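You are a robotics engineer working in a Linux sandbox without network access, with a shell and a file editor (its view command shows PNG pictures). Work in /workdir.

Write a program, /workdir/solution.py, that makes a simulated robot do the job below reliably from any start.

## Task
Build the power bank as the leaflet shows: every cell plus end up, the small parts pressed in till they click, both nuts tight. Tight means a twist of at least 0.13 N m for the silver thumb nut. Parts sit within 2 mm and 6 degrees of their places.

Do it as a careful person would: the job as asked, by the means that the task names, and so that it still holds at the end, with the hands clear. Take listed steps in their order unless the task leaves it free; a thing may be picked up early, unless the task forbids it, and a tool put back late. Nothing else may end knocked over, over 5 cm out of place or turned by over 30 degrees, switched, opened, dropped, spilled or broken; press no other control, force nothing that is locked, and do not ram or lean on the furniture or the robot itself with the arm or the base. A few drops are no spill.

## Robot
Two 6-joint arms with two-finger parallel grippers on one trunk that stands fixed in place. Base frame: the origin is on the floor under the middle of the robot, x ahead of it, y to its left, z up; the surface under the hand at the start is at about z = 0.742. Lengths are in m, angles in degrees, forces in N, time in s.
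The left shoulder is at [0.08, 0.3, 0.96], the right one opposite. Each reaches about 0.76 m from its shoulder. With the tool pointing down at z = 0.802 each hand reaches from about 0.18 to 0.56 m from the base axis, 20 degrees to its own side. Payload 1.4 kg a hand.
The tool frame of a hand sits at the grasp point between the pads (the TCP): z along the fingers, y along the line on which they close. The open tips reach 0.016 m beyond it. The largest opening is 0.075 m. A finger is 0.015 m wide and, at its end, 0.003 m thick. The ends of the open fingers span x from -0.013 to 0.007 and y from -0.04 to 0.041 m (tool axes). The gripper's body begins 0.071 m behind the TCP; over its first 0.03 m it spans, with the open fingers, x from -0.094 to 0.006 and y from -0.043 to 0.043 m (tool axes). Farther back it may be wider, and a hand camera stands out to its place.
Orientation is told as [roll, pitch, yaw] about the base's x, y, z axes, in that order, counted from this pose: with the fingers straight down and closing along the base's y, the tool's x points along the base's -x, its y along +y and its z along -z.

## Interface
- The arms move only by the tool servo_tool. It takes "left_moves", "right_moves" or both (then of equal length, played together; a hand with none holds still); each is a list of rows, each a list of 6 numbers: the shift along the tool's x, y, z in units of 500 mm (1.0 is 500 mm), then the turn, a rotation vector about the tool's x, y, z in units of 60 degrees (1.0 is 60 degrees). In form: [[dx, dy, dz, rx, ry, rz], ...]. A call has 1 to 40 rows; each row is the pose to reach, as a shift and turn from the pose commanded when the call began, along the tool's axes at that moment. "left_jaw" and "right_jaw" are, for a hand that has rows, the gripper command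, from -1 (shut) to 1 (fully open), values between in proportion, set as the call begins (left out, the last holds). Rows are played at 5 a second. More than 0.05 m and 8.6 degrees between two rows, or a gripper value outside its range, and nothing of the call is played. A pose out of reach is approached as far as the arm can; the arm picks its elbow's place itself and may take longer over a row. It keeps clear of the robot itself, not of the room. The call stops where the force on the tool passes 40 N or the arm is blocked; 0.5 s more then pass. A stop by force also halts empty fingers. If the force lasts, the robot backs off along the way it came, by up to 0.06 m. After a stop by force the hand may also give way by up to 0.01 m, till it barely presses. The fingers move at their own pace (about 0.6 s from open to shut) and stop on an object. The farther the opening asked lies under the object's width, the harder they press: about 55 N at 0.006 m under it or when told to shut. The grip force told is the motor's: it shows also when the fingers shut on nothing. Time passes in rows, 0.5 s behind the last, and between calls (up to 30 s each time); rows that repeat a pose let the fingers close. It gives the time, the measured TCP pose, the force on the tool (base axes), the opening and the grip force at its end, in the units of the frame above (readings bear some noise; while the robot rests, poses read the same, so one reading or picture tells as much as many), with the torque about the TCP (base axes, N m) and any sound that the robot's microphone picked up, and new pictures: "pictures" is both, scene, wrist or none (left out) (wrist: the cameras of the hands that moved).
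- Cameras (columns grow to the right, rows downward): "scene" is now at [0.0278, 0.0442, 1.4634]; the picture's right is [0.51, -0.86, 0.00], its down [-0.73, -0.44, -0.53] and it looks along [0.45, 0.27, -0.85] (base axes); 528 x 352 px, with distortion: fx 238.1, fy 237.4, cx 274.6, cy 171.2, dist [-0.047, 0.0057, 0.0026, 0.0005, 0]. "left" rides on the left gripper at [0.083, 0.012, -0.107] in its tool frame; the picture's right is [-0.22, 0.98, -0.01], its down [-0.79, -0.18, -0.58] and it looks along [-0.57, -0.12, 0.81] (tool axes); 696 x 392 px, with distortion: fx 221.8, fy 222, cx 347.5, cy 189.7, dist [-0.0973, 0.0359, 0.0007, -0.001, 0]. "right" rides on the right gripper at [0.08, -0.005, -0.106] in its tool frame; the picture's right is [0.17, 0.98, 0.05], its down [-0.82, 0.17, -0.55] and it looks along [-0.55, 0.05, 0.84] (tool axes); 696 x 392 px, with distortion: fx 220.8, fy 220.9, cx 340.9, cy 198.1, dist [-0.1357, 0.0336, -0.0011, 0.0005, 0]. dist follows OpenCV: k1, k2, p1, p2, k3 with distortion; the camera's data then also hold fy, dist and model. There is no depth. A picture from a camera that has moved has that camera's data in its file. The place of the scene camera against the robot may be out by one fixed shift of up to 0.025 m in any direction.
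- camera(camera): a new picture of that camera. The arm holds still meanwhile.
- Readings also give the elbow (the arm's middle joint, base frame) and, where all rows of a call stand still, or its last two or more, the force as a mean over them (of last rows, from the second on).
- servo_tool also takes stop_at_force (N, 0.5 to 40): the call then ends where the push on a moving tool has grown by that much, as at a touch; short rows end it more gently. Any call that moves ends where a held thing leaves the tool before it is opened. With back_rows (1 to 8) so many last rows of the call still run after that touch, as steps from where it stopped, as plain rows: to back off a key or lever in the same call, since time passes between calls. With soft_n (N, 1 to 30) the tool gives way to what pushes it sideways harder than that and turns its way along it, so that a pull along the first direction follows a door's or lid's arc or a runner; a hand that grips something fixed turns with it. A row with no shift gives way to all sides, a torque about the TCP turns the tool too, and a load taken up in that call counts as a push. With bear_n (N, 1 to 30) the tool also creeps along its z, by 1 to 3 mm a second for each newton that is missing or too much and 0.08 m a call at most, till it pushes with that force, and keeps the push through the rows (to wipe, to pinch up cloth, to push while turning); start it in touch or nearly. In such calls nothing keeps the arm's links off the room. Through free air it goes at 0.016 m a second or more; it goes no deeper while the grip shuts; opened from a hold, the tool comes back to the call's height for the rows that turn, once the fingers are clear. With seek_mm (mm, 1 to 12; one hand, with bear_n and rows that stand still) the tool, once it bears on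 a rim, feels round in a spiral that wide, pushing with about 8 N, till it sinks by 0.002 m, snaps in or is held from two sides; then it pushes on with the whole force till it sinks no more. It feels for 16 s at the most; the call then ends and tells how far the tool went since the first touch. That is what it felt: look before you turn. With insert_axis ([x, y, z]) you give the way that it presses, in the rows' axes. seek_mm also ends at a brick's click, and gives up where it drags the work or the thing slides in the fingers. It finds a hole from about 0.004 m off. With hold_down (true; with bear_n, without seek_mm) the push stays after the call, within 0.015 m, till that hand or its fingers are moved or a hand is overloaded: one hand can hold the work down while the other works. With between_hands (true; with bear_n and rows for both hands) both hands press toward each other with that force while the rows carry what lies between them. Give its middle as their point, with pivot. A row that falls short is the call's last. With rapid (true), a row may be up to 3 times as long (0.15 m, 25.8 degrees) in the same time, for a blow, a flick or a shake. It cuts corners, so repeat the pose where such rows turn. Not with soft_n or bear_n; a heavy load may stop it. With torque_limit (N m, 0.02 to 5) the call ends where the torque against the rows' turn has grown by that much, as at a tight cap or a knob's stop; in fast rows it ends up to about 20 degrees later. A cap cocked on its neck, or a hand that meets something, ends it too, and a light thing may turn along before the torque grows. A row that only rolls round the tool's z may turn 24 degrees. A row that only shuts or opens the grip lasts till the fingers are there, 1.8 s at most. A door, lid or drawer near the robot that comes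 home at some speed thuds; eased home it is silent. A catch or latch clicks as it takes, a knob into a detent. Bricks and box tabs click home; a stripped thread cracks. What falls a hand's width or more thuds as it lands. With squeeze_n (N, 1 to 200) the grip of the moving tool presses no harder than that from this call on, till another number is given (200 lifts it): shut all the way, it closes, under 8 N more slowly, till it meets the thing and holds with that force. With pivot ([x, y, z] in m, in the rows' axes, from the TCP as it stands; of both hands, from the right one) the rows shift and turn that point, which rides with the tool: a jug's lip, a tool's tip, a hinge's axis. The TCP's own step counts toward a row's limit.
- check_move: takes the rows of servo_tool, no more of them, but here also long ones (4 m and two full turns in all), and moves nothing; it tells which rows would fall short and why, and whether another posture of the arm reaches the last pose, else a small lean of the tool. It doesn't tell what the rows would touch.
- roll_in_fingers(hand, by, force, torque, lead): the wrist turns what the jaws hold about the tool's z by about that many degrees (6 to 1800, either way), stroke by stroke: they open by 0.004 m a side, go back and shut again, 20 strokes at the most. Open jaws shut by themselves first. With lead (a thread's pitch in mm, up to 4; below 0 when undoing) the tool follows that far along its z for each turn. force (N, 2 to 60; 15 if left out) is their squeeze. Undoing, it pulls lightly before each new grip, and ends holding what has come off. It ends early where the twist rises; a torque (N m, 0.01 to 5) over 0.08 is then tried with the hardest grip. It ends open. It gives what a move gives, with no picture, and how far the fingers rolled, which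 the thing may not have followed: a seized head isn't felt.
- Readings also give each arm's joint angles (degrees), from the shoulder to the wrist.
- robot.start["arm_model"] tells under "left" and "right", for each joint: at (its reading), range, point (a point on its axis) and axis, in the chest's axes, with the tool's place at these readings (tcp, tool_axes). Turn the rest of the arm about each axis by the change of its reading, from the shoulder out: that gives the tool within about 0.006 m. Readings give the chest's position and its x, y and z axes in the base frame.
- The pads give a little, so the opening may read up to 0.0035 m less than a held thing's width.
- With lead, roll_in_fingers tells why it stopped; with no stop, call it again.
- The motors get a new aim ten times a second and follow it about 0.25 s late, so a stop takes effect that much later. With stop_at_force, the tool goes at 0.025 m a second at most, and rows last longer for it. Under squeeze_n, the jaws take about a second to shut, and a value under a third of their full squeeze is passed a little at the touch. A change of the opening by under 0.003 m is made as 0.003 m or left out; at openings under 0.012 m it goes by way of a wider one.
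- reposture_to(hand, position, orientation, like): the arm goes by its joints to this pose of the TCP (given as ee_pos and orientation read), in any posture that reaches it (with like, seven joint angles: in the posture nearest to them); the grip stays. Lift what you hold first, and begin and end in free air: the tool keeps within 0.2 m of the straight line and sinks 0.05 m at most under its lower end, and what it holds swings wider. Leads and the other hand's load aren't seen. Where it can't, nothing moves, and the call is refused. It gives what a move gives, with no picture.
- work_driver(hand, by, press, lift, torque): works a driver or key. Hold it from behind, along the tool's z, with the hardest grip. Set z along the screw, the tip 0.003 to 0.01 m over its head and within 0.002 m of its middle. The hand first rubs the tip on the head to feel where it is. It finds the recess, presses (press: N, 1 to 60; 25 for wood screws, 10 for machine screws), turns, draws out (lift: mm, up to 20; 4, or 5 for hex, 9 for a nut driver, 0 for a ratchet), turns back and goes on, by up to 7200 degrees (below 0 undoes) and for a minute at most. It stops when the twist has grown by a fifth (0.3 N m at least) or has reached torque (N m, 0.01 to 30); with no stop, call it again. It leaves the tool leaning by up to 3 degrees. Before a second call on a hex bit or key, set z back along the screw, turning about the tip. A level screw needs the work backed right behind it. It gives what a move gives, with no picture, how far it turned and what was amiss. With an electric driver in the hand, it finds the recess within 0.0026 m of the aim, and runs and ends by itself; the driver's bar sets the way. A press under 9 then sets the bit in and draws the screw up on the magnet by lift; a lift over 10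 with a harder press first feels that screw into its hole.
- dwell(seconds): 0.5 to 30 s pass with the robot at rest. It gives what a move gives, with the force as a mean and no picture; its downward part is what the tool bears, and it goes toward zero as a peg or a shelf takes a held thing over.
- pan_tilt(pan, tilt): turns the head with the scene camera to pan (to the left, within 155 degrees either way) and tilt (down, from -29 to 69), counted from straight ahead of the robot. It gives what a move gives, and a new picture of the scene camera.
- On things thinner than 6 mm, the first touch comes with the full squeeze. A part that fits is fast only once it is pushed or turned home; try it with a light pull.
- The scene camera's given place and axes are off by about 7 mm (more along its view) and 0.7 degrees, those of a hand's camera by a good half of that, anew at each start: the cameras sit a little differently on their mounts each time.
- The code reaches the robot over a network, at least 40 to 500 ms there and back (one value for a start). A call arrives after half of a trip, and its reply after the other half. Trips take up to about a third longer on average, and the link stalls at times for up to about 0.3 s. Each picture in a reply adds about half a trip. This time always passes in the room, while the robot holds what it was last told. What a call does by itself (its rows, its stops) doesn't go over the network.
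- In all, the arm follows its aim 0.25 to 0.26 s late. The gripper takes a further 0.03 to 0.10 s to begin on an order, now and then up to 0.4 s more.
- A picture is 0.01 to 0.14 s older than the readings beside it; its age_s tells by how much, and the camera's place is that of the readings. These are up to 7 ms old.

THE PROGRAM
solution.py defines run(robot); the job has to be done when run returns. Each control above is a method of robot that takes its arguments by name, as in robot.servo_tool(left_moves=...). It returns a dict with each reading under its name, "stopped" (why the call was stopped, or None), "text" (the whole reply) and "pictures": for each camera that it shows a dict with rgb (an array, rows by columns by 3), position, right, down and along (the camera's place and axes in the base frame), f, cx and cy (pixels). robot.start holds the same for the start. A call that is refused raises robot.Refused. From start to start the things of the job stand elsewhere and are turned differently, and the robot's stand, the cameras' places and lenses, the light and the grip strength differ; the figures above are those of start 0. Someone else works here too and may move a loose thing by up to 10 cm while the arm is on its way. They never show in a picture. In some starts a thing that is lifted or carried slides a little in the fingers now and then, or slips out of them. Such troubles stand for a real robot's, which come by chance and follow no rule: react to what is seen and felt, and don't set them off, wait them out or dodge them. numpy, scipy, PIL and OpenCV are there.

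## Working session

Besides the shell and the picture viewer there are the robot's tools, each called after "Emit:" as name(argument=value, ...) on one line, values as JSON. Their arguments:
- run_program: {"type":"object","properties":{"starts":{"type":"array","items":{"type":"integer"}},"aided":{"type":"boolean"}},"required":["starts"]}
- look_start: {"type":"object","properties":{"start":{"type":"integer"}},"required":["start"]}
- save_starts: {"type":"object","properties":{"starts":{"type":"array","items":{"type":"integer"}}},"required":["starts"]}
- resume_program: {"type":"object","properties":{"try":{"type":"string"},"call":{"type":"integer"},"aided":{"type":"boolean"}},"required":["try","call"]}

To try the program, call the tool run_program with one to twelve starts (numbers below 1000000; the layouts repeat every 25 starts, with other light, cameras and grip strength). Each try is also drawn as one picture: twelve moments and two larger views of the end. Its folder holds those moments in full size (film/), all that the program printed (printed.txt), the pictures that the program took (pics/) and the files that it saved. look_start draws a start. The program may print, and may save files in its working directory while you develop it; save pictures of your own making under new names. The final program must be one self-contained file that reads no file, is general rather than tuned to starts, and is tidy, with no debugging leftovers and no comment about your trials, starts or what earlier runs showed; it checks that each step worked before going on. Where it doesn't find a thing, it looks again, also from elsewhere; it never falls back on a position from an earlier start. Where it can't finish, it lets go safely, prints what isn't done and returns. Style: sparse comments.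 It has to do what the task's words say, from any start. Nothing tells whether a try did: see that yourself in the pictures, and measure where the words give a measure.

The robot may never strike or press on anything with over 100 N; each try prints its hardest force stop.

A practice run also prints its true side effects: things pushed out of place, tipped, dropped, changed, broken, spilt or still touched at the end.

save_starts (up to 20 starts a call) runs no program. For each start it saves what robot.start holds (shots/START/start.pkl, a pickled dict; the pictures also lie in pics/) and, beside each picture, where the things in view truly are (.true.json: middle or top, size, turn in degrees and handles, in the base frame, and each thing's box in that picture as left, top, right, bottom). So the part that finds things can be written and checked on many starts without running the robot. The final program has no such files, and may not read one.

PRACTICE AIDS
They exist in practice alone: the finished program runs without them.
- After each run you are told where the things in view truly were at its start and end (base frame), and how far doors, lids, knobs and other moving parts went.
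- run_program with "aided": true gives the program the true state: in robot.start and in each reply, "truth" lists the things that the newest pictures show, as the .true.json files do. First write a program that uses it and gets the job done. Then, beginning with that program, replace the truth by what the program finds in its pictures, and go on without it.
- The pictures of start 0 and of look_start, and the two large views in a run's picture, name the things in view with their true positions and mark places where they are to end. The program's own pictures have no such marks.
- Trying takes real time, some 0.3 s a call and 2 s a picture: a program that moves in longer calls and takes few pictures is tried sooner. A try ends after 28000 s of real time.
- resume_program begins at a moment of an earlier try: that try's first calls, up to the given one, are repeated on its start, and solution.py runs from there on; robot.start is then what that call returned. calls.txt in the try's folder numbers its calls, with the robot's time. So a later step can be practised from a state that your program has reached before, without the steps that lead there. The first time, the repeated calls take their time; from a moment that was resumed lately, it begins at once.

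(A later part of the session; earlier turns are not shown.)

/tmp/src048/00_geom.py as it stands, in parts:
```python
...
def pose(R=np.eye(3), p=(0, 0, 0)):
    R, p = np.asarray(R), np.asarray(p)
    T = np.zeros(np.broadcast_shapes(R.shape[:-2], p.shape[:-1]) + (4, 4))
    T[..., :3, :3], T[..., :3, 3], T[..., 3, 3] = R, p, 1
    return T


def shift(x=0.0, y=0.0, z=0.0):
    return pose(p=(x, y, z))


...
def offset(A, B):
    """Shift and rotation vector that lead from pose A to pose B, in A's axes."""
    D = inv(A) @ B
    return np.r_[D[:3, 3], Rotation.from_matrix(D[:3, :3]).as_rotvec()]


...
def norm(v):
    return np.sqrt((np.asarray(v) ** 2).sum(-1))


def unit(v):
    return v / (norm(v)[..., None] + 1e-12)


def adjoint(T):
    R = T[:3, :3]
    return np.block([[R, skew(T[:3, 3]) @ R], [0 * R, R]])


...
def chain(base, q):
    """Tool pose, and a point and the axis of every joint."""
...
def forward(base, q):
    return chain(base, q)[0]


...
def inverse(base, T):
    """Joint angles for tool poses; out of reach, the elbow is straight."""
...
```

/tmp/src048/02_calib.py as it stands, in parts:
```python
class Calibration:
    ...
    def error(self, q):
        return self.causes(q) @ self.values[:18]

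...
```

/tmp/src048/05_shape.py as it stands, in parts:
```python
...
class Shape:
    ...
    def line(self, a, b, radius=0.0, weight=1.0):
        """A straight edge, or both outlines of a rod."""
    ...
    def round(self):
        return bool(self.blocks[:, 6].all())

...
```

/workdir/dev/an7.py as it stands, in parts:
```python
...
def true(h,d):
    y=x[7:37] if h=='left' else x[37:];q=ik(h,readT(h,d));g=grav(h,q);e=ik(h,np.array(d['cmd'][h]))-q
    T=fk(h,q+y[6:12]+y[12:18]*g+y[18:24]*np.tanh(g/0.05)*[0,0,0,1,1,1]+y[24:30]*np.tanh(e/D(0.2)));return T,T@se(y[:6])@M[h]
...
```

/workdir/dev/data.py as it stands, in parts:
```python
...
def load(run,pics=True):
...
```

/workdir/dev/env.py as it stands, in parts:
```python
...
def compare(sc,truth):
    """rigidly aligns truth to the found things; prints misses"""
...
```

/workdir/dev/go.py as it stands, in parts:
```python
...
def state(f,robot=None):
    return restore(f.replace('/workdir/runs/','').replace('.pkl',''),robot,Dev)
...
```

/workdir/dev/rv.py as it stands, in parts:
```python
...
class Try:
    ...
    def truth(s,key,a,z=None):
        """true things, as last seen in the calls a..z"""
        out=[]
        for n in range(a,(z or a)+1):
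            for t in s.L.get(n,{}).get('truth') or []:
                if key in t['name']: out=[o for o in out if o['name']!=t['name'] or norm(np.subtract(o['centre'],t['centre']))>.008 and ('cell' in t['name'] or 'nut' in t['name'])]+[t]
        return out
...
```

View /workdir/v/a.png

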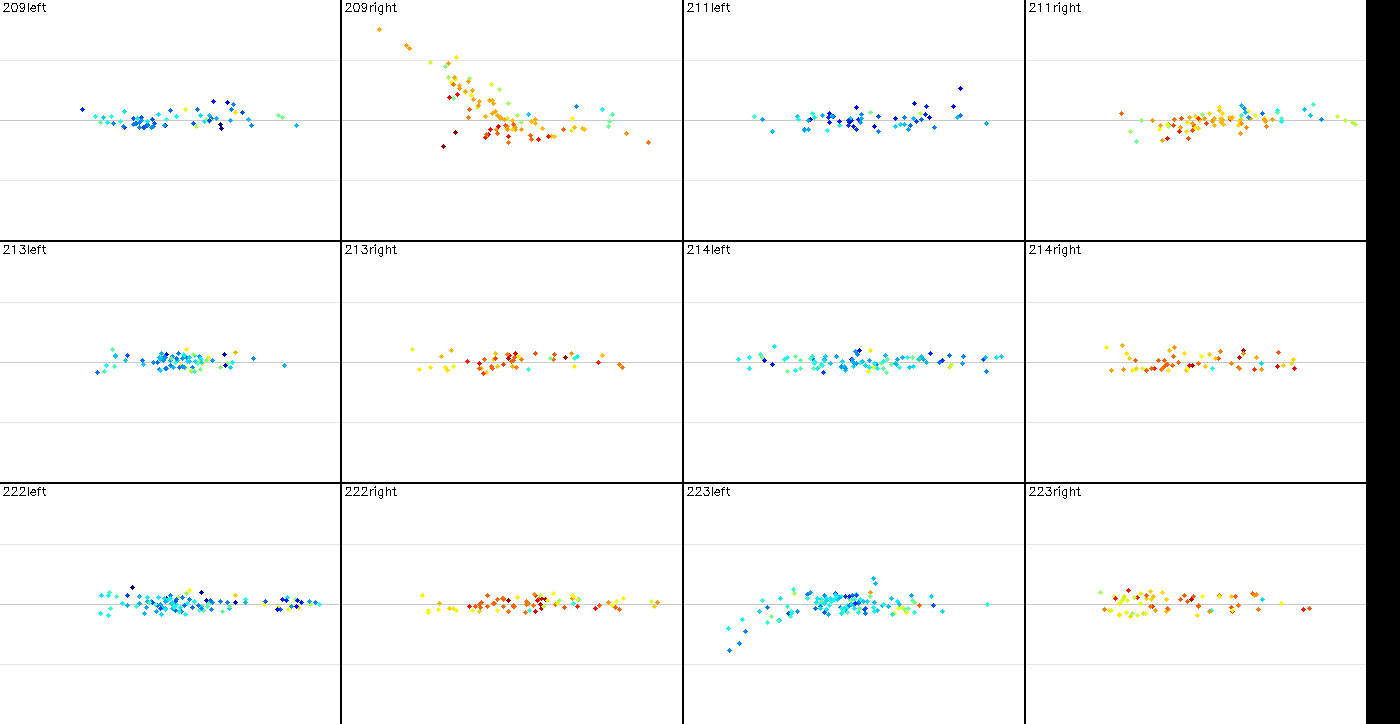

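```bash
cd /workdir; dev/r <<'E'
import pickle
U=np.repeat([MM,DEG],3)
for r in '209 211 213 214 222 223'.split():
    D,C=pickle.load(open(f'/tmp/C{r}.pkl','rb'))
    for side in 'left','right':
        print(r,side,(C[side].values[:6]/DEG).round(1),(offset(np.eye(4),C[side].stand)/U).round(1))
for r,side in ('209','right'),('223','left'):
    D,C=pickle.load(open(f'/tmp/C{r}.pkl','rb'));c=C[side]
    DD=sorted([d for d in D if d[6]==side],key=lambda d:d[1][2])
    for n,q,T,cov,_,s,sd,e,G in DD[:14]+DD[14::6]:
        tool=inv(c.stand)@T@inv(c.mount);rd=forward(c.base,q)
        rad=unit((rd[:3,3]-c.base)*[1,1,0]);B=np.array([rad,np.cross(UP,rad),UP])
        w=Rotation.from_matrix(tool[:3,:3]@rd[:3,:3].T).as_rotvec()
        w2=Rotation.from_matrix(T[:3,:3]@e[:3,:3].T).as_rotvec()
        print(n,(q/DEG).round(),'tcp',(B@(tool-rd)[:3,3]/MM).round(1),round(norm((tool-rd)[:3,3])/MM),(B@w/DEG).round(1),'res',(B@(T-e)[:3,3]/MM).round(1),(B@w2/DEG).round(1))
E
```

```text
209 left [-2.7 -0.5 -0.6 -2.7  0.9 -0.1] [ 17.7  -2.  -11.8  -0.2  -1.4   0. ]
209 right [-3.7  0.7 -1.8  6.8 -0.5  1.6] [ 17.7  -2.  -11.8  -0.2  -1.4   0. ]
211 left [-1.3 -0.3 -0.6 -0.3  2.3  2.1] [13.5  0.5 -9.   0.  -1.   0. ]
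211 right [-2.5  0.5 -1.   5.5 -0.1 -1. ] [13.5  0.5 -9.   0.  -1.   0. ]
213 left [ 0.3  1.6 -0.7  0.9 -1.   1.8] [13.6  0.1 -9.1  0.  -1.1  0. ]
213 right [ 1.2  0.9  0.1 -1.3  1.6 -1.6] [13.6  0.1 -9.1  0.  -1.1  0. ]
214 left [-1.1  0.8 -0.   0.4 -0.2  1.7] [14.2 -0.9 -9.4 -0.1 -1.1  0. ]
214 right [-1.1  0.8 -0.   2.4  0.2  0.8] [14.2 -0.9 -9.4 -0.1 -1.1  0. ]
222 left [ 0.2  1.3  0.2 -0.2 -0.6  2.4] [ 16.5   1.3 -10.9   0.1  -1.3   0. ]
222 right [ 1.   1.2 -0.  -1.4  1.6  0. ] [ 16.5   1.3 -10.9   0.1  -1.3   0. ]
223 left [ 1.3  1.3 -0.3  2.6  0.8 -0.9] [ 17.9  -2.2 -11.9  -0.2  -1.4   0. ]
223 right [ 1.2  0.6  0.2 -0.4  1.4 -1.6] [ 17.9  -2.2 -11.9  -0.2  -1.4   0. ]
1258 [ 26.  69.  16.  81. -15. -87.] tcp [-36.6 -15.6 -13.8] 42 [ 1.5  8.4 -3.6] res [-2.4 16.2 -3.2] [0.7 0.7 1.6]
1256 [ 27.  62.  28.  80. -15. -87.] tcp [-36.2 -16.5 -11.4] 41 [ 1.6  8.3 -4.1] res [-3.4 13.8 -3.7] [0.8 0.7 1.1]
1281 [ 28.  62.  29.  79. -15. -86.] tcp [-35.6 -17.2 -10.7] 41 [ 1.5  8.4 -4. ] res [-2.5 13.  -3.1] [0.8 0.7 1.2]
541 [  9.  56.  39.  60. -30. -75.] tcp [-34.1 -20.3 -18.6] 44 [ 2.   8.3 -4.1] res [-5.2 11.5 -3. ] [0.2 0.4 0.8]
913 [ 62.  65.  44.  72.  28. 104.] tcp [-25.8 -36.7  -7.6] 45 [ 0.1  6.  -5.5] res [ 0.3 -4.3 -1.9] [-0.2  0.  -0.3]
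569 [  0.  65.  45.  59. -35. -86.] tcp [-35.8 -19.1 -11.3] 42 [ 1.4  8.5 -3.7] res [-3.7 10.4 -1.5] [-0.1  0.5  1.4]
765 [ 28.  50.  46.  53. -24. -44.] tcp [-29.4 -19.9 -18. ] 40 [ 1.8  8.  -4. ] res [-1.7 10.1 -2.6] [0.1 0.2 0.9]
561 [ 5. 60. 46. 44. -7.  9.] tcp [-34.9 -23.9 -18.6] 46 [ 1.8  8.  -4.5] res [-7.   7.4 -3. ] [0.2 0.6 0.5]
244 [ 48.  65.  47.   4. -11.  -8.] tcp [-20.3 -36.8 -33.8] 54 [ 2.1  7.8 -3.8] res [-1.1  3.9 -1.7] [0.  0.3 0.3]
467 [ 16.  48.  47.  28. -27. -51.] tcp [-23.1 -29.7 -29.4] 48 [ 2.5  8.3 -3.8] res [-3.5  7.3 -1.1] [0.2 0.5 0.5]
30 [ -1.  48.  48.  70. -22. -60.] tcp [-30.3 -23.2  -8.6] 39 [ 1.2  8.1 -4.6] res [-1.   4.  -0.7] [-0.1  0.4  0.5]
673 [35. 54. 48. 51. 20. 43.] tcp [-28.1 -27.2 -16.4] 42 [ 1.3  7.  -4.6] res [-2.2  5.8 -1.4] [0.2 0.3 0.3]
964 [ 27.  53.  49.  51. -22. -47.] tcp [-30.7 -22.9 -16.9] 42 [ 1.7  7.9 -4.4] res [-2.5  7.8 -2.4] [0.1 0.2 0.5]
915 [ 62.  66.  49.  66.  29. 105.] tcp [-26.3 -34.1  -6.2] 44 [ 0.3  6.1 -5.5] res [-0.1 -2.1 -0.3] [ 0.   0.1 -0.3]
498 [ 11.  57.  49.  46. -21.  10.] tcp [-31.4 -21.5 -14. ] 41 [ 2.2  8.1 -4.4] res [-5.2  7.2 -1.5] [0.2 0.5 0.5]
298 [ 12.  52.  54.  52. -13.  22.] tcp [-29.2 -22.9 -10. ] 38 [ 2.   7.7 -4.7] res [-3.2  4.7  0.1] [0.2 0.3 0.3]
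789 [ 26.  48.  57.  44. -26. -45.] tcp [-27.2 -25.3 -16.7] 41 [ 1.8  8.  -4.4] res [-0.4  5.1 -1.1] [0.  0.2 0.5]
579 [ 26.  47.  63.  39. -26. -45.] tcp [-26.3 -30.1 -16.8] 43 [ 1.9  7.8 -4.7] res [-0.3  0.7 -1.2] [-0.   0.1  0.1]
890 [ 26.  48.  65.  35. -28. -46.] tcp [-25.9 -29.7 -16.9] 43 [ 1.9  7.9 -4.7] res [ 0.   1.  -1.2] [-0.   0.1  0.1]
983 [36. 46. 68. 23.  2.  2.] tcp [-22.9 -36.4 -20.1] 47 [ 1.5  7.  -4.6] res [ 0.8 -2.2 -0. ] [-0.1 -0.2  0. ]
1037 [36. 42. 71. 20.  2.  2.] tcp [-21.5 -35.2 -22.8] 47 [ 1.6  7.1 -4.4] res [ 0.6 -1.  -1.1] [-0.1 -0.1  0.1]
734 [33. 39. 72. 61. -1. 63.] tcp [-22.4 -27.3  -4.6] 36 [ 1.4  6.9 -5.6] res [ 1.9 -3.5 -1.5] [-0.1 -0.  -0.3]
181 [ 28.  44.  76.  20. -21. -28.] tcp [-22.8 -33.8 -20.1] 46 [ 1.9  7.6 -4.8] res [ 1.  -1.8 -1.1] [-0.1  0.  -0.1]
748 [34. 37. 82. 56.  7. 34.] tcp [-23.6 -25.8  -0.7] 35 [ 0.7  6.5 -5.6] res [ 0.1 -3.3 -0.4] [-0.1  0.2 -0.3]
73 [ 46.  44.  90.  -8. -16. -15.] tcp [-20.7 -36.6 -24.8] 49 [ 2.1  7.6 -4.5] res [-0.6 -2.7 -0. ] [-0.1  0.2 -0.2]
256 [ 24.  27. 101.  -2. -17. -15.] tcp [-19.  -31.1 -21.8] 42 [ 2.2  7.3 -4.3] res [ 0.1 -1.3 -0.2] [-0.  -0.   0.1]
637 [ -1.  31. 116.  -4.   5.   6.] tcp [-21.9 -25.9 -13. ] 36 [ 1.5  6.6 -5. ] res [ 0.7 -0.3  0.8] [ 0.1 -0.2 -0.3]
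1295 [-15.  81.  19.  56.  21. -25.] tcp [-23.5   3.2 -22. ] 32 [-1.8  5.3  1.3] res [-7.2 -4.2 -3.3] [-0.3  0.9 -0.5]
551 [-31.  83.  20.  33.   1.   3.] tcp [-24.1   2.9 -30.8] 39 [-1.6  5.2  1.2] res [-8.3 -8.1 -4.1] [-0.4  0.7 -0.2]
555 [-31.  82.  24.  30.   2.   3.] tcp [-23.1   3.9 -30.3] 38 [-1.5  5.1  1.1] res [-6.8 -6.9 -3.8] [-0.3  0.7 -0.3]
1293 [-15.  79.  25.  52.  21. -25.] tcp [-21.1   5.1 -21.5] 31 [-1.9  5.   1.6] res [-5.1 -2.7 -3.3] [-0.4  0.5 -0.2]
547 [-32.  78.  27.  32.   1.   2.] tcp [-20.9   6.1 -28.8] 36 [-1.4  5.   1.2] res [-5.5 -4.8 -2.8] [-0.3  0.6 -0.2]
1227 [-22.  60.  33.  68. -23. -37.] tcp [-16.3   8.7 -18. ] 26 [-1.   4.5  1.8] res [-3.4 -0.7  0. ] [-0.2  0.5  0. ]
924 [-11.  68.  34.  45.  23.  75.] tcp [-20.4  10.6 -26. ] 35 [-1.3  5.2  1.7] res [-5.5 -0.6 -2.8] [-0.1  0.5  0. ]
673 [-33.  70.  36.  35. -24. -11.] tcp [-15.2  11.3 -24.7] 31 [-1.   4.3  1.4] res [-1.5 -0.6 -0.8] [-0.1  0.2  0. ]
1217 [-10.  60.  36.  77.  14. -80.] tcp [-13.9   4.7 -13.5] 20 [-1.5  4.7  1.7] res [-2.4 -2.9  0.3] [-0.2  0.4 -0.3]
931 [  -0.   74.   38.   53.   27. -113.] tcp [-16.5   7.5 -20.7] 28 [-1.6  5.   1.8] res [-2.2 -2.1 -2.6] [-0.1  0.5 -0.1]
1285 [-8. 60. 41. 55. 48. 61.] tcp [-13.8   5.5 -19. ] 24 [-1.7  5.   1.2] res [-1.  -3.2 -1.5] [-0.1  0.3 -0.4]
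1263 [-23.  57.  42.  52.  36.  86.] tcp [-12.9   7.3 -22. ] 27 [-1.5  5.   1.4] res [-0.1 -2.9 -1. ] [-0.1  0.2 -0.3]
1053 [ -18.   56.   42.   81.  -15. -105.] tcp [-13.1   9.4 -13.6] 21 [-0.9  3.9  2.4] res [-0.3  1.   0.1] [-0.   0.1  0.3]
831 [ -9.  65.  45.  40. -44. -52.] tcp [-12.4  11.7 -21.7] 28 [-0.7  3.8  1.4] res [ 0.1 -0.5 -0. ] [-0. -0.  0.]
57 [-39.  65.  45.  50.  -8. 103.] tcp [-14.7  10.7 -21.2] 28 [-0.7  4.3  1.6] res [ 0.3 -1.6  0.1] [ 0.  -0.  -0.2]
568 [-29.  44.  49.  58.   2. 110.] tcp [-11.3   9.9 -22.6] 27 [-0.9  4.7  1.6] res [-0.6 -1.3 -0.6] [ 0.   0.3 -0.1]
664 [-18.  51.  58.  56.  27.  64.] tcp [-14.1   9.3 -15. ] 23 [-1.1  4.5  2. ] res [-0.1  0.9  0. ] [ 0.  -0.   0.1]
1207 [-30.  46.  61.  41.  -9. -12.] tcp [-11.8  11.1 -17.6] 24 [-1.1  4.   1.8] res [0.8 1.3 0.7] [ 0.  -0.2  0.2]
1209 [-26.  48.  63.  17. -21.  16.] tcp [ -8.9   9.4 -24.4] 28 [-0.8  4.1  0.9] res [ 0.1 -1.7  0.5] [ 0.  -0.1 -0.2]
1221 [-20.  38.  66.  56.  10.  87.] tcp [-12.9  10.9 -17.4] 24 [-0.9  4.4  2. ] res [-0.7  1.5 -0.1] [-0.1  0.   0.1]
168 [-18.  43.  68.  42.  28.  47.] tcp [-12.8   6.7 -17.5] 23 [-1.3  4.6  1.6] res [ 0.6 -1.4 -0.7] [-0.   0.  -0.1]
276 [-32.  43.  71.  58. -20. 100.] tcp [-12.5   9.8 -16.1] 23 [-0.3  4.1  1.8] res [ 0.2 -1.2 -0.5] [ 0.   0.1 -0.2]
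628 [-44.  53.  72.  30.  22.  44.] tcp [-15.7  10.1 -16.4] 25 [-1.2  4.4  2. ] res [-0.   1.3  0.4] [-0.  -0.1  0.2]
178 [-17.  46.  74.  34.  28.  47.] tcp [-13.3   7.4 -16.5] 22 [-1.3  4.4  1.6] res [ 1.1 -0.5  0. ] [ 0.  -0.1 -0.1]
1023 [-16.  39.  76.  40.  10.  23.] tcp [-13.    6.4 -14.9] 21 [-1.1  4.2  1.7] res [ 0.6 -1.3  0.3] [-0.1 -0.1 -0.1]
322 [-38.  51.  79.  45. -37.  94.] tcp [-12.1  11.4 -16.2] 23 [-0.1  3.8  1.9] res [ 0.1 -0.7 -0.9] [ 0.  0. -0.]
1046 [-15.  34.  83.  34.  12.  23.] tcp [-13.2   7.3 -17.5] 23 [-1.2  4.5  1.7] res [ 0.1 -0.6 -1.1] [-0.   0.1  0. ]
1038 [-15.  35.  87.  28.  12.  23.] tcp [-13.6   7.7 -16.3] 23 [-1.2  4.4  1.7] res [ 0.1 -0.1  0. ] [ 0. -0.  0.]
396 [14. 33. 93. 28. 12. 30.] tcp [-14.7   6.1 -15. ] 22 [-1.1  4.4  1.6] res [-0.1 -0.8 -0.3] [ 0.   0.  -0.2]
260 [-27.  36.  99.  62. -16.  38.] tcp [-6.9  8.6 -5.1] 12 [0.2 3.7 2.1] res [ 5.8  2.3 -1.4] [-0.   0.  -0.3]
697 [-37.  37. 109.  36. -34. -96.] tcp [-14.    6.9  -9.8] 18 [-0.5  3.5  2.1] res [ 0.6 -0.5 -0.1] [-0.1 -0.   0.1]
```

```bash
cd /workdir; sed -n 89,101p dev/env.py; dev/r <<'E'
for r in '209','223','213':
    t=Try('048.'+r);print(r);compare(t.state(0).scene,t.truth('',0,t.marks[0]))
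E
sed -n 1,110p src/30_scene.py
```

```text
def compare(sc,truth):
    """rigidly aligns truth to the found things; prints misses"""
    A=[(NAMES[t['name']],np.array(t['centre']),t) for t in truth if t['name'] in NAMES];X=np.eye(4)
    for tol in(0.05,0.02,0.008,0.005):
        P=[]
        for n,c,t in A:
            m=min(sc.named(n),key=lambda a:norm(a.middle-apply(X,c)),default=None);P.append((c,m.middle if m else c+1,m))
        a,b=np.array([p[0] for p in P]),np.array([p[1] for p in P]);k=norm(apply(X,a)-b)<tol
        R=Rotation.align_vectors(b[k]-b[k].mean(0),a[k]-a[k].mean(0))[0].as_matrix();X=pose(R,b[k].mean(0)-R@a[k].mean(0))
    e=(b-apply(X,a))/MM;z0=min(t['foot_top_z'][0] for t in truth);sz=[t['size'][0] for t in truth if t['name']=='black top plate']
    bad=[(n,np.round(d).tolist()) for (n,c,t),d in zip(A,e) if norm(d)>3.5]+[(n,'yaw') for (n,c,t),p in zip(A,P) if p[2] and n in('top plate','contact plate','charge board') and abs(wrap(heading(p[2].T)-t['yaw']*DEG))>0.1]
    print('  tilt',X[:2,2]/DEG,'level %.1f'%((sc.level-apply(X,[*sc.holder.T[:2,3],z0])[2])/MM),'size %.1f'%(116*sc.holder.shape.scale/MM),sz,'rms',e[k].std(0),'BAD',bad,'missing',[n for n,c in {'rack':1,**PARTS}.items() if len(sc.named(n))<c])
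    return X
209
  tilt [-0.49  0.12] level 1.0 size 113.9 [0.114] rms [0.51 0.98 0.46] BAD [] missing []
223
  tilt [-0.33  0.2 ] level 0.6 size 113.7 [0.114] rms [0.81 1.36 0.42] BAD [] missing []
213
  tilt [-0.25  0.15] level 1.2 size 123.2 [0.123] rms [0.65 1.22 0.4 ] BAD [] missing []


# ---------------------------------------------------------------- finding things

def table_tilt(points):
    """The rotation that makes the flat patches near each other lie level."""
    steps = (points[:, None] - points).reshape(-1, 3)
    steps, slope = steps[(norm(steps) < 0.12) & (abs(steps[:, 2]) < 4 * MM)], np.zeros(2)
    for tolerance in np.geomspace(2 * MM, 0.4 * MM, 40):
        weighted = steps[:, :2] * np.exp(-((steps[:, 2] - steps[:, :2] @ slope) / tolerance) ** 2 / 2)[:, None]
        slope = np.linalg.solve(weighted.T @ steps[:, :2], weighted.T @ steps[:, 2])
    return Rotation.from_rotvec([-slope[1], slope[0], 0]).as_matrix()


def leaning_boards(points, level):
    """The leaflets, as solid slabs fitted to the landmarks above the table."""
    points, boards = points[points[:, 2] > level + 0.035], []
    while len(points) > 30 and len(boards) < 2:
        a, b, c = points[RANDOM.integers(len(points), size=(3, 400))]
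        normals = unit(np.cross(b - a, c - a))
        near = (abs(points @ normals.T - (a * normals).sum(1)) < 3 * MM) & (abs(abs(normals[:, 2]) - 0.5) < 0.3)
        on = near[:, near.sum(0).argmax()]
        if on.sum() < 25:
            break
        on &= norm(points - np.median(points[on], axis=0)) < 0.3
        middle = points[on].mean(0)
        normal = np.linalg.svd(points[on] - middle, full_matrices=False)[2][2]
        normal = normal * np.sign(normal[2])
        side = unit(np.cross(UP, normal))
        T = pose(np.c_[side, np.cross(normal, side), normal], middle)
        left, right = np.percentile((points[on] - middle) @ side, (0.5, 99.5)) / MM
        boards.append(Thing(Shape("leaflet").solid(-250, 0, right - left + 50, 440, ((left + right) / 2, 0)), T))
        points = points[boards[-1].shape.distance(T, points) > 0.03]
    return boards


def fence(shoulder, work):
    """A bound to the left of the shoulder and the work, short of the room's wall."""
    way = (work - shoulder)[:2]
    T = pose(rot(2, np.arctan2(way[1], way[0]) + np.arcsin(min(0.26 / norm(way), 1))), shoulder)
    return Thing(Shape("wall").solid(-300, 500, 1000, 200, (300, 320)), T)


class Mosaic:
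    """How well the views agree on colours and edges, at each place over the table."""

    PITCH, BORDER = 2.5 * MM, 50

    def __init__(self, views, low, high):
        self.views, self.maps = views, collections.OrderedDict()
        self.grid = np.stack(np.meshgrid(*(np.arange(a, b, self.PITCH) for a, b in zip(low, high))), -1)

    def blend(self, z, values, power):
        coarse = self.grid[::4, ::4] + 1.5 * self.PITCH
        points, votes, total = np.dstack([coarse, np.full(coarse.shape[:2], z)]), 0, 4.0
        for view in self.views:
            uv, weight = (cv2.resize(a.astype("f"), None, fx=4, fy=4)[:len(self.grid), :self.grid.shape[1]]
                          for a in (view.project(points), norm(points - view.eye) ** -power))
            weight = np.atleast_3d(weight * (view.room(uv) > 0))
            votes, total = votes + weight * np.atleast_3d(values(view, uv)), total + weight
        return votes / total

    def layer(self, cue, z):
        z = round(z / (4 * MM)) * 4 * MM
        if (cue, z) not in self.maps:
            if cue in COLOURS:
                layer = self.blend(z, lambda view, uv: view.shows(cue, uv), 2)[..., 0]
            else:
                tone = np.log(self.blend(z, lambda view, uv: sample(view.rgb, uv) / view.calibration.white.astype("f"), 4) + 0.2)
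                slope = cv2.Scharr(tone, -1, 1, 0, scale=1 / 32) + 1j * cv2.Scharr(tone, -1, 0, 1, scale=1 / 32)
                layer = (slope ** 2).sum(2) / ((abs(slope) ** 2).sum(2) + 0.002)
            self.maps[cue, z] = np.pad(layer, self.BORDER)
            if len(self.maps) > 30:
                self.maps.popitem(last=False)
        self.maps.move_to_end((cue, z))
        return self.maps[cue, z]

    def at(self, cue, points):
        return sample(self.layer(cue, points[0, 2]), (points[:, :2] - self.grid[0, 0]) / self.PITCH + self.BORDER)

    def share(self, cue, points, weights=None):
        rows, columns = self.grid.shape[:2]
        cells = (points[:, :2] / self.PITCH).round().astype(int) + self.BORDER
        parts = (self.layer(cue, z)[v:v + rows, u:u + columns] for (u, v), z in zip(cells, points[:, 2]))
        return sum(parts if weights is None else map(np.multiply, parts, weights.tolist())).real / len(points)

    def candidates(self, shape, rests, count):
        """The likeliest poses of the shape, which lies as in one of the rests, turned about the vertical."""
        best, which, poses = np.zeros(self.grid.shape[:2], "f"), np.zeros(self.grid.shape[:2], int), []
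        for rest in rests:
            spots = {colour: points for colour, points in shape.spots_seen(rest, rest[:3, 3] + UP).items() if colour != "dim"}
            edges, tangents, weights = shape.edges_seen(rest, rest[:3, 3] + 0.2 * UP)
            few = np.s_[::len(edges) // 40 + 1]
            turns = 1 if shape.round and abs(rest[2, 2]) > 0.9 else 24 if Thing(shape, rest).radius < 0.03 else 60
            for angle in np.arange(turns if spots else 0) * 2 * np.pi / turns:
                T = spin(2, angle) @ rest
                shares = [self.share(colour, apply(T, points)) + 0.1 for colour, points in spots.items()]
                score = np.prod(shares, axis=0) ** (1 / len(shares)) - 0.1
                normals = tangents[few] @ T[:3, :3].T @ [1j, 1, 0]
                score *= 0.1 + np.maximum(self.share("edges", apply(T, edges[few]), normals ** 2 * weights[few] / weights.mean()), 0)
                which[score > best], best = len(poses), np.maximum(best, score)
                poses.append(T)
        v, u = np.nonzero((best == cv2.dilate(best, np.ones((9, 9)))) & (best > max(0.02, 0.2 * best.max())))
        cells = sorted(zip(v, u), key=best.__getitem__, reverse=True)[:count]
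        return [Thing(shape, shift(*self.grid[cell]) @ poses[which[cell]], best[cell]) for cell in cells]


def resting(shape, R, z):
    return pose(R, (*-(R @ shape.bounds().mean(0))[:2], z + shape.reach(-R[2])))
```

```bash
cd /workdir; dev/r <<'E'
import pickle
t=Try('048.209');X=t.X;print((offset(np.eye(4),X)/np.repeat([MM,DEG],3)).round(1))
D,C=pickle.load(open(f'/tmp/C209.pkl','rb'))
b=t.state(1250)
ims=[]
for side in 'left','right':
  for ax in (1,2):
    im=np.full((500,680,3),255,np.uint8)
    pr=lambda p:(int(340-(p[1])*700),int(500-(p[0]-.15)*700)) if ax==1 else (int((p[0]-.1)*900),int(480-(p[2]-.72)*900))
    for p in b.scene.landmarks.points: cv2.circle(im,pr(p),0,(160,160,160))
    for n,q,T,cov,_,s,sd,e,G in D:
        if sd==side:
            cv2.circle(im,pr(e[:3,3]),2,(0,0,255),-1);cv2.line(im,pr(e[:3,3]),pr(e[:3,3]+4*(T-e)[:3,3]),(255,0,0))
    ims.append(im)
out(ims)
E
```

```text
[ 2.4  2.6 -5.4 -0.1 -0.5 -3.2]
```

View /workdir/v/a.png

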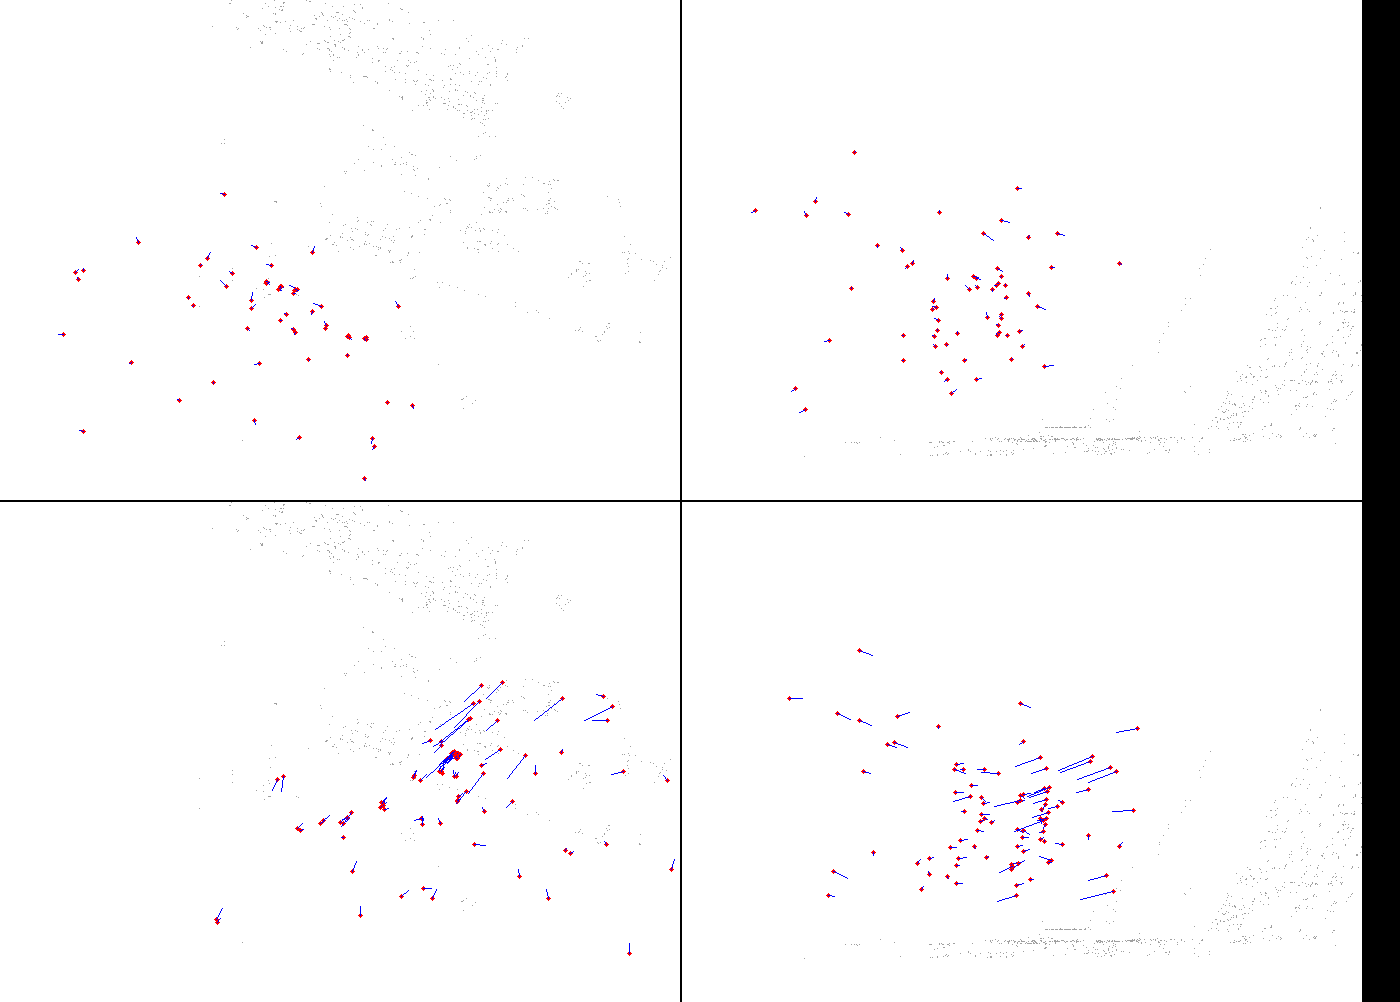

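```bash
cd /workdir; dev/r <<'E'
import pickle
U=np.repeat([MM,DEG],3)
for r,side in ('209','right'),('223','left'),('211','right'),('213','left'):
    D,C=pickle.load(open(f'/tmp/C{r}.pkl','rb'));c=C[side]
    DD=[d for d in D if d[6]==side and d[5]>24]
    def cols(d,kind):
        n,q,T,cov,_,s,sd,e,G=d;true=q+c.error(q);E=inv(c.stand)@e
        out=[G*c.spread]
        if 'stand' in kind: out.append(adjoint(inv(E)@shift(*c.base))*np.repeat([.02,.03],3))
        if 'links' in kind:
            Z=rot(2,true[0]);_,P,_=chain(c.base,true)
            for k in range(4): out.append(adjoint(inv(E)@pose(Z@rot(1,true[1:k+1].sum()),P[k+1]))*np.repeat([.005,.02],3))
        if 'gain' in kind: out.append(G[:,:6]*q*.05)
        if 'sin' in kind: out+=[G[:,:6]*f(m*q)*.02 for f in (np.sin,np.cos) for m in (1,2)]
        if 'cross' in kind: out+=[G[:,:6]*q[k]*.05 for k in range(6)]
        return np.hstack(out)
    for kind in '','stand','stand links','stand gain','stand sin','stand cross':
        W=1/np.repeat([.7*MM,.12*DEG],3)
        A=np.vstack([cols(d,kind)*W[:,None] for d in DD]);y=np.concatenate([offset(d[7],d[2])*W for d in DD])
        x=np.linalg.solve(A.T@A+np.eye(A.shape[1]),A.T@y);res=((y-A@x).reshape(-1,6)/W/U)
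        print(r,side,kind,res.std(0).round(2),norm(res[:,:3]).max().round(1),(x[24:30]*np.repeat([.02,.03],3)/U).round(1) if kind else '',((c.values+x[:24]*c.spread)[:6]/DEG).round(1))
E
```

```text
209 right  [3.18 1.67 2.69 0.21 0.37 0.24] 12.8  [-3.6 -0.1 -1.4  6.6 -0.5  1.6]
209 right stand [3.04 1.66 2.64 0.22 0.38 0.22] 11.0 [-0.6 -0.3 -8.5 -0.  -0.2  0. ] [-3.6 -0.4 -1.9  7.6 -0.5  1.7]
209 right stand links [2.03 1.24 1.76 0.18 0.28 0.21] 6.7 [ 4.1  4.2 -3.5  0.  -0.1  0.2] [-3.1  0.9 -2.5  7.3 -0.8  2.2]
209 right stand gain [2.85 1.64 2.48 0.2  0.34 0.17] 10.8 [-1.9 -0.2 -5.6 -0.  -0.1  0.1] [-3.5  1.  -1.3  7.4 -0.6  1.7]
209 right stand sin [2.62 1.66 2.27 0.19 0.29 0.17] 10.7 [-1.7 -0.8 -5.1 -0.  -0.1  0.2] [-3.   0.1 -3.6  6.3 -0.4  1.4]
209 right stand cross [1.64 1.05 1.22 0.18 0.21 0.13] 4.9 [-8.5  2.4  1.3 -0.   0.1  0.3] [-2.9  5.1 -3.2  7.4 -2.7  3.1]
223 left  [1.75 1.24 1.41 0.16 0.18 0.15] 10.9  [ 1.2  0.9 -0.4  2.6  0.8 -0.9]
223 left stand [1.7  1.17 1.27 0.16 0.18 0.15] 9.8 [-1.4  0.8 -2.6 -0.1  0.  -0. ] [ 1.2  1.  -1.1  3.4  0.7 -0.9]
223 left stand links [1.53 1.12 1.18 0.16 0.16 0.15] 8.0 [ 0.9 -0.7 -2.7 -0.1  0.  -0. ] [ 1.2  1.3 -1.   3.   0.7 -0.9]
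223 left stand gain [1.65 1.   1.27 0.11 0.17 0.14] 9.1 [-1.4  0.7 -1.1 -0.1  0.1 -0. ] [ 1.2  2.5 -1.3  2.7  0.7 -0.9]
223 left stand sin [1.54 0.86 1.09 0.09 0.17 0.13] 8.1 [-1.6  1.  -1.7 -0.   0.1  0.1] [ 1.7  1.9  1.3  3.1  0.8 -0.8]
223 left stand cross [1.32 0.76 1.06 0.1  0.16 0.13] 5.8 [-5.7 -0.5  2.5  0.   0.2  0. ] [ 1.3  4.5 -1.   2.2  1.8 -1.9]
211 right  [0.87 0.91 1.1  0.1  0.2  0.15] 6.6  [-2.5  0.5 -1.   5.6 -0.1 -1. ]
211 right stand [0.8  0.9  1.14 0.1  0.19 0.14] 7.1 [0.9 0.  0.4 0.  0.2 0. ] [-2.5  0.1 -0.7  5.4 -0.  -1. ]
211 right stand links [0.67 0.81 1.   0.1  0.17 0.14] 5.6 [ 1.4  1.4  0.8  0.   0.1 -0. ] [-2.6  0.5 -1.1  5.5 -0.1 -0.7]
211 right stand gain [0.73 0.85 1.13 0.1  0.19 0.14] 6.8 [ 0.5  0.5  0.3 -0.   0.2 -0. ] [-2.5  0.6 -0.2  5.5 -0.  -1. ]
211 right stand sin [0.68 0.77 1.08 0.09 0.18 0.12] 5.9 [ 0.5  0.3  0.6 -0.   0.2 -0.2] [-3.1  0.4  0.3  4.8  0.  -1. ]
211 right stand cross [0.65 0.76 0.9  0.1  0.15 0.13] 4.8 [-2.8  1.9  1.1  0.3 -0.1 -0.1] [-2.7  1.9 -1.5  6.1 -0.6 -0.6]
213 left  [0.67 0.66 0.7  0.08 0.12 0.1 ] 2.2  [ 0.3  1.7 -0.6  0.9 -1.   1.8]
213 left stand [0.65 0.62 0.62 0.06 0.12 0.1 ] 2.1 [ 0.2 -1.  -3.  -0.1  0.1  0. ] [ 0.3  1.3 -0.7  1.3 -1.1  1.9]
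213 left stand links [0.61 0.6  0.58 0.06 0.11 0.09] 1.9 [-0.2 -1.  -3.3 -0.1  0.1  0. ] [ 0.3  1.4 -0.6  1.2 -1.   1.9]
213 left stand gain [0.62 0.63 0.58 0.06 0.11 0.1 ] 2.1 [-0.1 -0.9 -3.3 -0.1  0.1  0. ] [ 0.3  1.2 -1.4  1.5 -1.1  1.9]
213 left stand sin [0.61 0.62 0.58 0.06 0.11 0.09] 2.0 [ 0.  -0.9 -3.6 -0.1  0.1  0.1] [ 0.7  1.2 -1.1  1.3 -0.8  1.9]
213 left stand cross [0.58 0.52 0.55 0.05 0.11 0.09] 1.7 [-0.4 -2.2 -4.  -0.1  0.   0. ] [ 0.3  1.3 -1.   1.  -0.9  1.7]
```

```bash
cd /workdir; dev/r <<'E'
import pickle
U=np.repeat([MM,DEG],3)
for r,side in ('209','right'),('223','left'),('211','right'):
    t=Try('048.'+r);X=t.X
    D,C=pickle.load(open(f'/tmp/C{r}.pkl','rb'));c=C[side];print(r,(offset(np.eye(4),X)/U).round(1))
    DD=sorted([d for d in D if d[6]==side],key=lambda d:d[1][2])
    for n,q,T,cov,_,s,sd,e,G in DD[:9]+DD[9::9]:
        tool=inv(X)@T@inv(c.mount);rd=forward(c.base,q)
        w=Rotation.from_matrix(tool[:3,:3]@rd[:3,:3].T).as_rotvec()
        print(n,(q/DEG).round().astype(int),((tool-rd)[:3,3]/MM).round(),(w/DEG).round(1),'dq',((inverse(c.base,tool)-q)/DEG).round(1),np.round(t.L[n][side+'_force']))
E
```

```text
209 [ 2.4  2.6 -5.4 -0.1 -0.5 -3.2]
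1258 [ 26  69  16  81 -15 -87] [-20.  -4. -12.] [-2.5  7.2 -0.4] dq [ 0.3  2.4 -2.6  7.6 -0.8  0.9] [ 0.  1. -1.]
1256 [ 27  62  28  80 -15 -87] [-19.  -7. -10.] [-2.6  7.2 -1. ] dq [ -0.    8.2 -14.2  13.4  -0.9   1.1] [-4. -3. -0.]
1281 [ 28  62  29  79 -15 -86] [-18.  -8.  -9.] [-2.8  7.2 -0.9] dq [ -0.1   8.7 -15.4  14.1  -0.8   0.9] [-3. -4.  0.]
541 [  9  56  39  60 -30 -75] [-17.   1. -16.] [-0.3  7.7 -1. ] dq [  0.3   6.5 -10.8  11.1  -0.4   1.7] [-6. -1. -1.]
913 [ 62  65  44  72  28 104] [ 14. -26.  -9.] [-5.   2.3 -2.4] dq [-2.7  4.8 -7.3  7.8  0.5 -0.3] [ 1. -1.  2.]
569 [  0  65  45  59 -35 -86] [-17.   5.  -9.] [ 0.2  7.8 -0.5] dq [  0.5   7.2 -13.   12.8  -0.2   1.3] [-1.  1.  1.]
765 [ 28  50  46  53 -24 -44] [-12.  -7. -17.] [-2.8  6.8 -0.8] dq [-0.2  5.7 -8.9 10.1 -0.3  0.9] [ 0.  0. -0.]
561 [ 5 60 46 44 -7  9] [-16.   1. -16.] [ 0.5  7.2 -1.3] dq [ 0.   6.  -9.7 10.7 -0.4  1.7] [ 8. -1. -0.]
244 [ 48  65  47   4 -11  -8] [  6. -14. -32.] [-4.8  5.7 -0.7] dq [ -1.4   6.5 -10.7  11.5  -1.    0.4] [1. 0. 2.]
467 [ 16  48  47  28 -27 -51] [ -6.  -3. -26.] [-0.8  7.7 -0.6] dq [-0.4  6.  -9.9 10.9 -0.6  1.4] [-7. -2. -2.]
932 [ 28  52  51  49 -22 -47] [ -9. -11. -15.] [-2.8  6.6 -1.4] dq [-0.7  5.6 -8.9 10.2 -0.2  0.9] [ 0. -0.  0.]
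614 [ 28  53  57  43 -23 -47] [ -6. -13. -13.] [-2.8  6.6 -1.4] dq [-1.   5.8 -9.7 10.7 -0.3  0.7] [3. 1. 2.]
125 [46 55 65 14  5  6] [  7. -20. -22.] [-4.2  5.1 -1.3] dq [-2.   4.6 -7.2  9.1 -1.  -0. ] [-3. -4. -1.]
188 [51 55 68  6 -3 -5] [  9. -20. -26.] [-4.9  4.9 -1.2] dq [-2.   4.3 -6.4  9.1 -1.  -0.1] [-1. -2.  1.]
134 [ 28  40  72  24 -21 -28] [  2. -14. -18.] [-2.5  6.4 -1.5] dq [-1.5  5.2 -8.   9.5 -0.5  0.5] [ 0. -0.  1.]
34 [ 5 23 76 80  0  0] [-1. -2.  3.] [-0.3  5.2 -2.2] dq [-0.6  5.2 -7.   7.1 -0.2  1.6] [ 2. -0.  0.]
71 [ 46  43  86  -2 -16 -15] [ 11. -19. -24.] [-4.6  5.3 -1.5] dq [-2.3  3.9 -5.7  8.9 -0.9 -0.1] [-0.  0.  2.]
26 [-30  11 102  61   0   0] [ 1. 11.  1.] [ 3.8  4.7 -2.3] dq [ 1.   4.5 -5.1  6.5 -0.8  3.4] [-3.  1. -1.]
223 [ -5.   -3.9 -14.6  -0.2  -0.3   0.9]
1295 [-15  81  19  56  21 -25] [-11.   4.  -9.] [0.4 4.5 0.4] dq [ 0.3  3.5 -5.6  6.5  0.6 -0.4] [-3.  1.  1.]
551 [-31  83  20  33   1   3] [-11.   7. -17.] [1.5 4.2 0.3] dq [ 0.2  3.7 -5.8  6.5  0.6 -0.7] [-3.  1.  1.]
555 [-31  82  24  30   2   3] [ -9.   7. -17.] [1.5 4.1 0.3] dq [  0.3   5.9 -10.3   8.7   0.6  -0.5] [ 6. -3. -0.]
1293 [-15  79  25  52  21 -25] [-8.  5. -8.] [0.2 4.3 0.7] dq [  0.5   6.4 -11.5   9.2   0.7  -0.5] [-3.  1.  0.]
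547 [-32  78  27  32   1   2] [ -7.   8. -15.] [1.5 3.9 0.4] dq [  0.5   7.  -12.9  10.    0.7  -0.4] [ 1. -0.  1.]
1227 [-22  60  33  68 -23 -37] [-4.  5. -5.] [0.4 3.6 0.9] dq [  0.7   9.9 -19.1  12.9   0.8  -0.6] [-4.  1. -1.]
924 [-11  68  34  45  23  75] [ -7.   6. -11.] [-0.   4.3  0.9] dq [  0.6   5.6 -10.3   8.7   0.6  -0.7] [ 1. -0.  1.]
673 [-33  70  36  35 -24 -11] [ -0.   9. -11.] [1.2 3.2 0.5] dq [  0.9   6.1 -11.3   8.6   0.8  -0.2] [-5.  3.  0.]
1217 [-10  60  36  77  14 -80] [-3.  2. -1.] [0.1 3.9 0.9] dq [  0.3   8.4 -16.4  11.6   0.5  -0.7] [ 1. -0.  1.]
931 [   0   74   38   53   27 -113] [-3.  2. -6.] [-0.6  4.2  0.9] dq [  0.2   6.  -11.5   9.2   0.5  -0.9] [1. 1. 1.]
1276 [-10  47  48  47  27  68] [-0.  6. -9.] [-0.1  4.   0.9] dq [ 0.8  4.8 -8.6  7.4  0.6 -0.6] [ 8. -1.  1.]
206 [-16  49  59  50  40  62] [-0.  5. -4.] [0.7 3.8 0.7] dq [ 0.6  3.7 -6.6  6.4  0.3 -0.3] [ 7. -1. -0.]
645 [-18  48  62  54  27  65] [-2.  5. -2.] [0.8 3.6 0.9] dq [ 0.6  3.4 -6.   6.1  0.3 -0.4] [ 1. -0. -0.]
845 [-12  42  66  51  47  67] [ 1.  6. -3.] [0.4 3.8 0.9] dq [ 0.7  3.3 -5.7  5.8  0.3 -0.5] [5. 0. 0.]
575 [-20  39  70  68  10 -86] [ 2.  4. -0.] [0.9 3.1 1. ] dq [ 0.6  3.1 -5.2  5.2  0.2 -0.4] [ 4. -2.  0.]
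19 [-42  29  72  58 -15 -35] [ 3.  8. -4.] [1.7 2.5 1.1] dq [ 1.1  2.6 -3.7  4.2  0.4 -0.1] [ 4. -2.  0.]
11 [-20  35  75  71 -10  84] [-1.  6. -0.] [0.4 3.  1.5] dq [ 0.9  2.8 -4.5  4.7  0.6 -0.6] [ 4. -2.  0.]
380 [-33  45  79  47 -23 100] [ 0.  7. -5.] [1.3 2.8 0.9] dq [ 0.8  2.3 -3.7  4.6  0.4 -0.2] [-1.  0.  0.]
21 [-22  29  84  26  -8  -9] [ 0.  3. -6.] [0.5 3.1 0.5] dq [ 0.6  2.4 -3.7  4.4  0.6 -0.4] [-0.  0.  1.]
1233 [-24  33  94  21 -25 -33] [ 0.  5. -5.] [0.4 2.9 0.7] dq [ 0.9  2.  -3.4  4.4  0.7 -0.3] [1. 0. 1.]
5 [ 34  11 102  61   0   0] [ 1. -8.  3.] [-3.   1.9  1. ] dq [-0.4  2.1 -2.8  4.   1.3 -1.6] [-1. -2. -0.]
211 [-4.9 -0.2 -3.2 -0.2 -0.2 -2.1]
50 [ 35  57  42  64   0 -96] [ -3. -15. -10.] [-3.4  3.6  0.5] dq [-1.   4.2 -6.8  7.5  0.4 -1.6] [-2. -2.  1.]
586 [  3  60  45  72 -20   0] [-8. -8. -1.] [-0.3  4.8  0.3] dq [-0.8  5.5 -9.7  9.3  0.  -1.1] [-5.  0.  0.]
30 [ -4  48  48  70 -22 -60] [-7. -5. -6.] [0.3 4.9 0.2] dq [ -0.6   6.2 -10.5   9.6  -0.1  -0.9] [-3.  0. -2.]
535 [  1  56  50  66 -20   8] [-7. -6. -2.] [-0.4  4.9  0.1] dq [-0.6  5.5 -9.6  9.2  0.2 -0.7] [-6. -0.  0.]
38 [29 43 55 79 15 84] [  0. -12.  -3.] [-2.5  4.1  0.6] dq [-1.2  5.  -8.1  7.4  0.2 -1.9] [-4. -2. -2.]
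1051 [ 14  57  58  47 -10 -41] [ -4. -10.  -6.] [-1.4  4.7  0.3] dq [-0.9  5.2 -9.2  9.2 -0.1 -1.3] [ 1. -0.  1.]
1154 [  27   47   59   74  -14 -112] [  2. -11.  -5.] [-1.9  3.9  0.1] dq [-1.3  5.3 -8.6  8.   0.  -1.5] [-1.  0.  0.]
1217 [  27   49   60   73  -14 -113] [  3. -13.  -4.] [-1.8  3.9 -0.1] dq [-1.6  5.4 -9.   8.2 -0.  -1.6] [2. 1. 0.]
464 [45 51 61 37  1  3] [  8. -19. -11.] [-4.1  3.1  0.5] dq [-1.9  4.4 -7.2  7.9 -0.5 -2.5] [-3. -2.  0.]
1053 [ 15  59  62  43 -10 -41] [-3. -9. -7.] [-1.1  4.7  0.6] dq [-0.9  5.3 -9.1  9.  -0.4 -1.5] [ 3.  1. -2.]
836 [19 45 70 62 -2 54] [ 1. -9. -1.] [-1.6  4.2  0.6] dq [-1.   4.7 -7.7  7.5  0.1 -1.6] [ 1. -1. -2.]
738 [19 42 74 59 -1 55] [  1. -10.  -1.] [-1.7  4.3  0.4] dq [-1.1  4.5 -7.4  7.5  0.2 -1.6] [ 1. -0.  2.]
460 [28 37 81 43  1  4] [  1. -12.  -6.] [-2.6  4.3  0.7] dq [-1.3  4.  -5.8  6.9 -0.2 -2. ] [ 4.  2. -2.]
644 [ 25  38  85  44  -6 -29] [  1. -11.  -3.] [-2.2  4.2  0.7] dq [-1.2  3.9 -5.9  7.  -0.  -1.9] [1. 0. 1.]
36 [20 20 93 60  7 47] [-1. -9. -2.] [-1.7  4.6  0.5] dq [-1.2  3.7 -4.5  5.5 -0.  -1.7] [2. 0. 1.]
1252 [-30  42  97  40   1 -20] [ 1.  8. -2.] [2.9 4.  0.6] dq [ 0.9  3.7 -5.5  6.6 -0.6  0.2] [ 1. -1. -1.]
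513 [ 28  26 107  17   7  17] [  1. -11.  -9.] [-2.7  4.2  0.6] dq [-1.4  3.3 -4.5  5.9 -0.5 -2. ] [2. 0. 0.]
66 [-30  14 128  24 -42 -66] [ 3.  7. -5.] [2.3 3.5 0.5] dq [ 1.2  3.4 -3.5  3.7 -0.1  1. ] [-0.  0.  2.]
```

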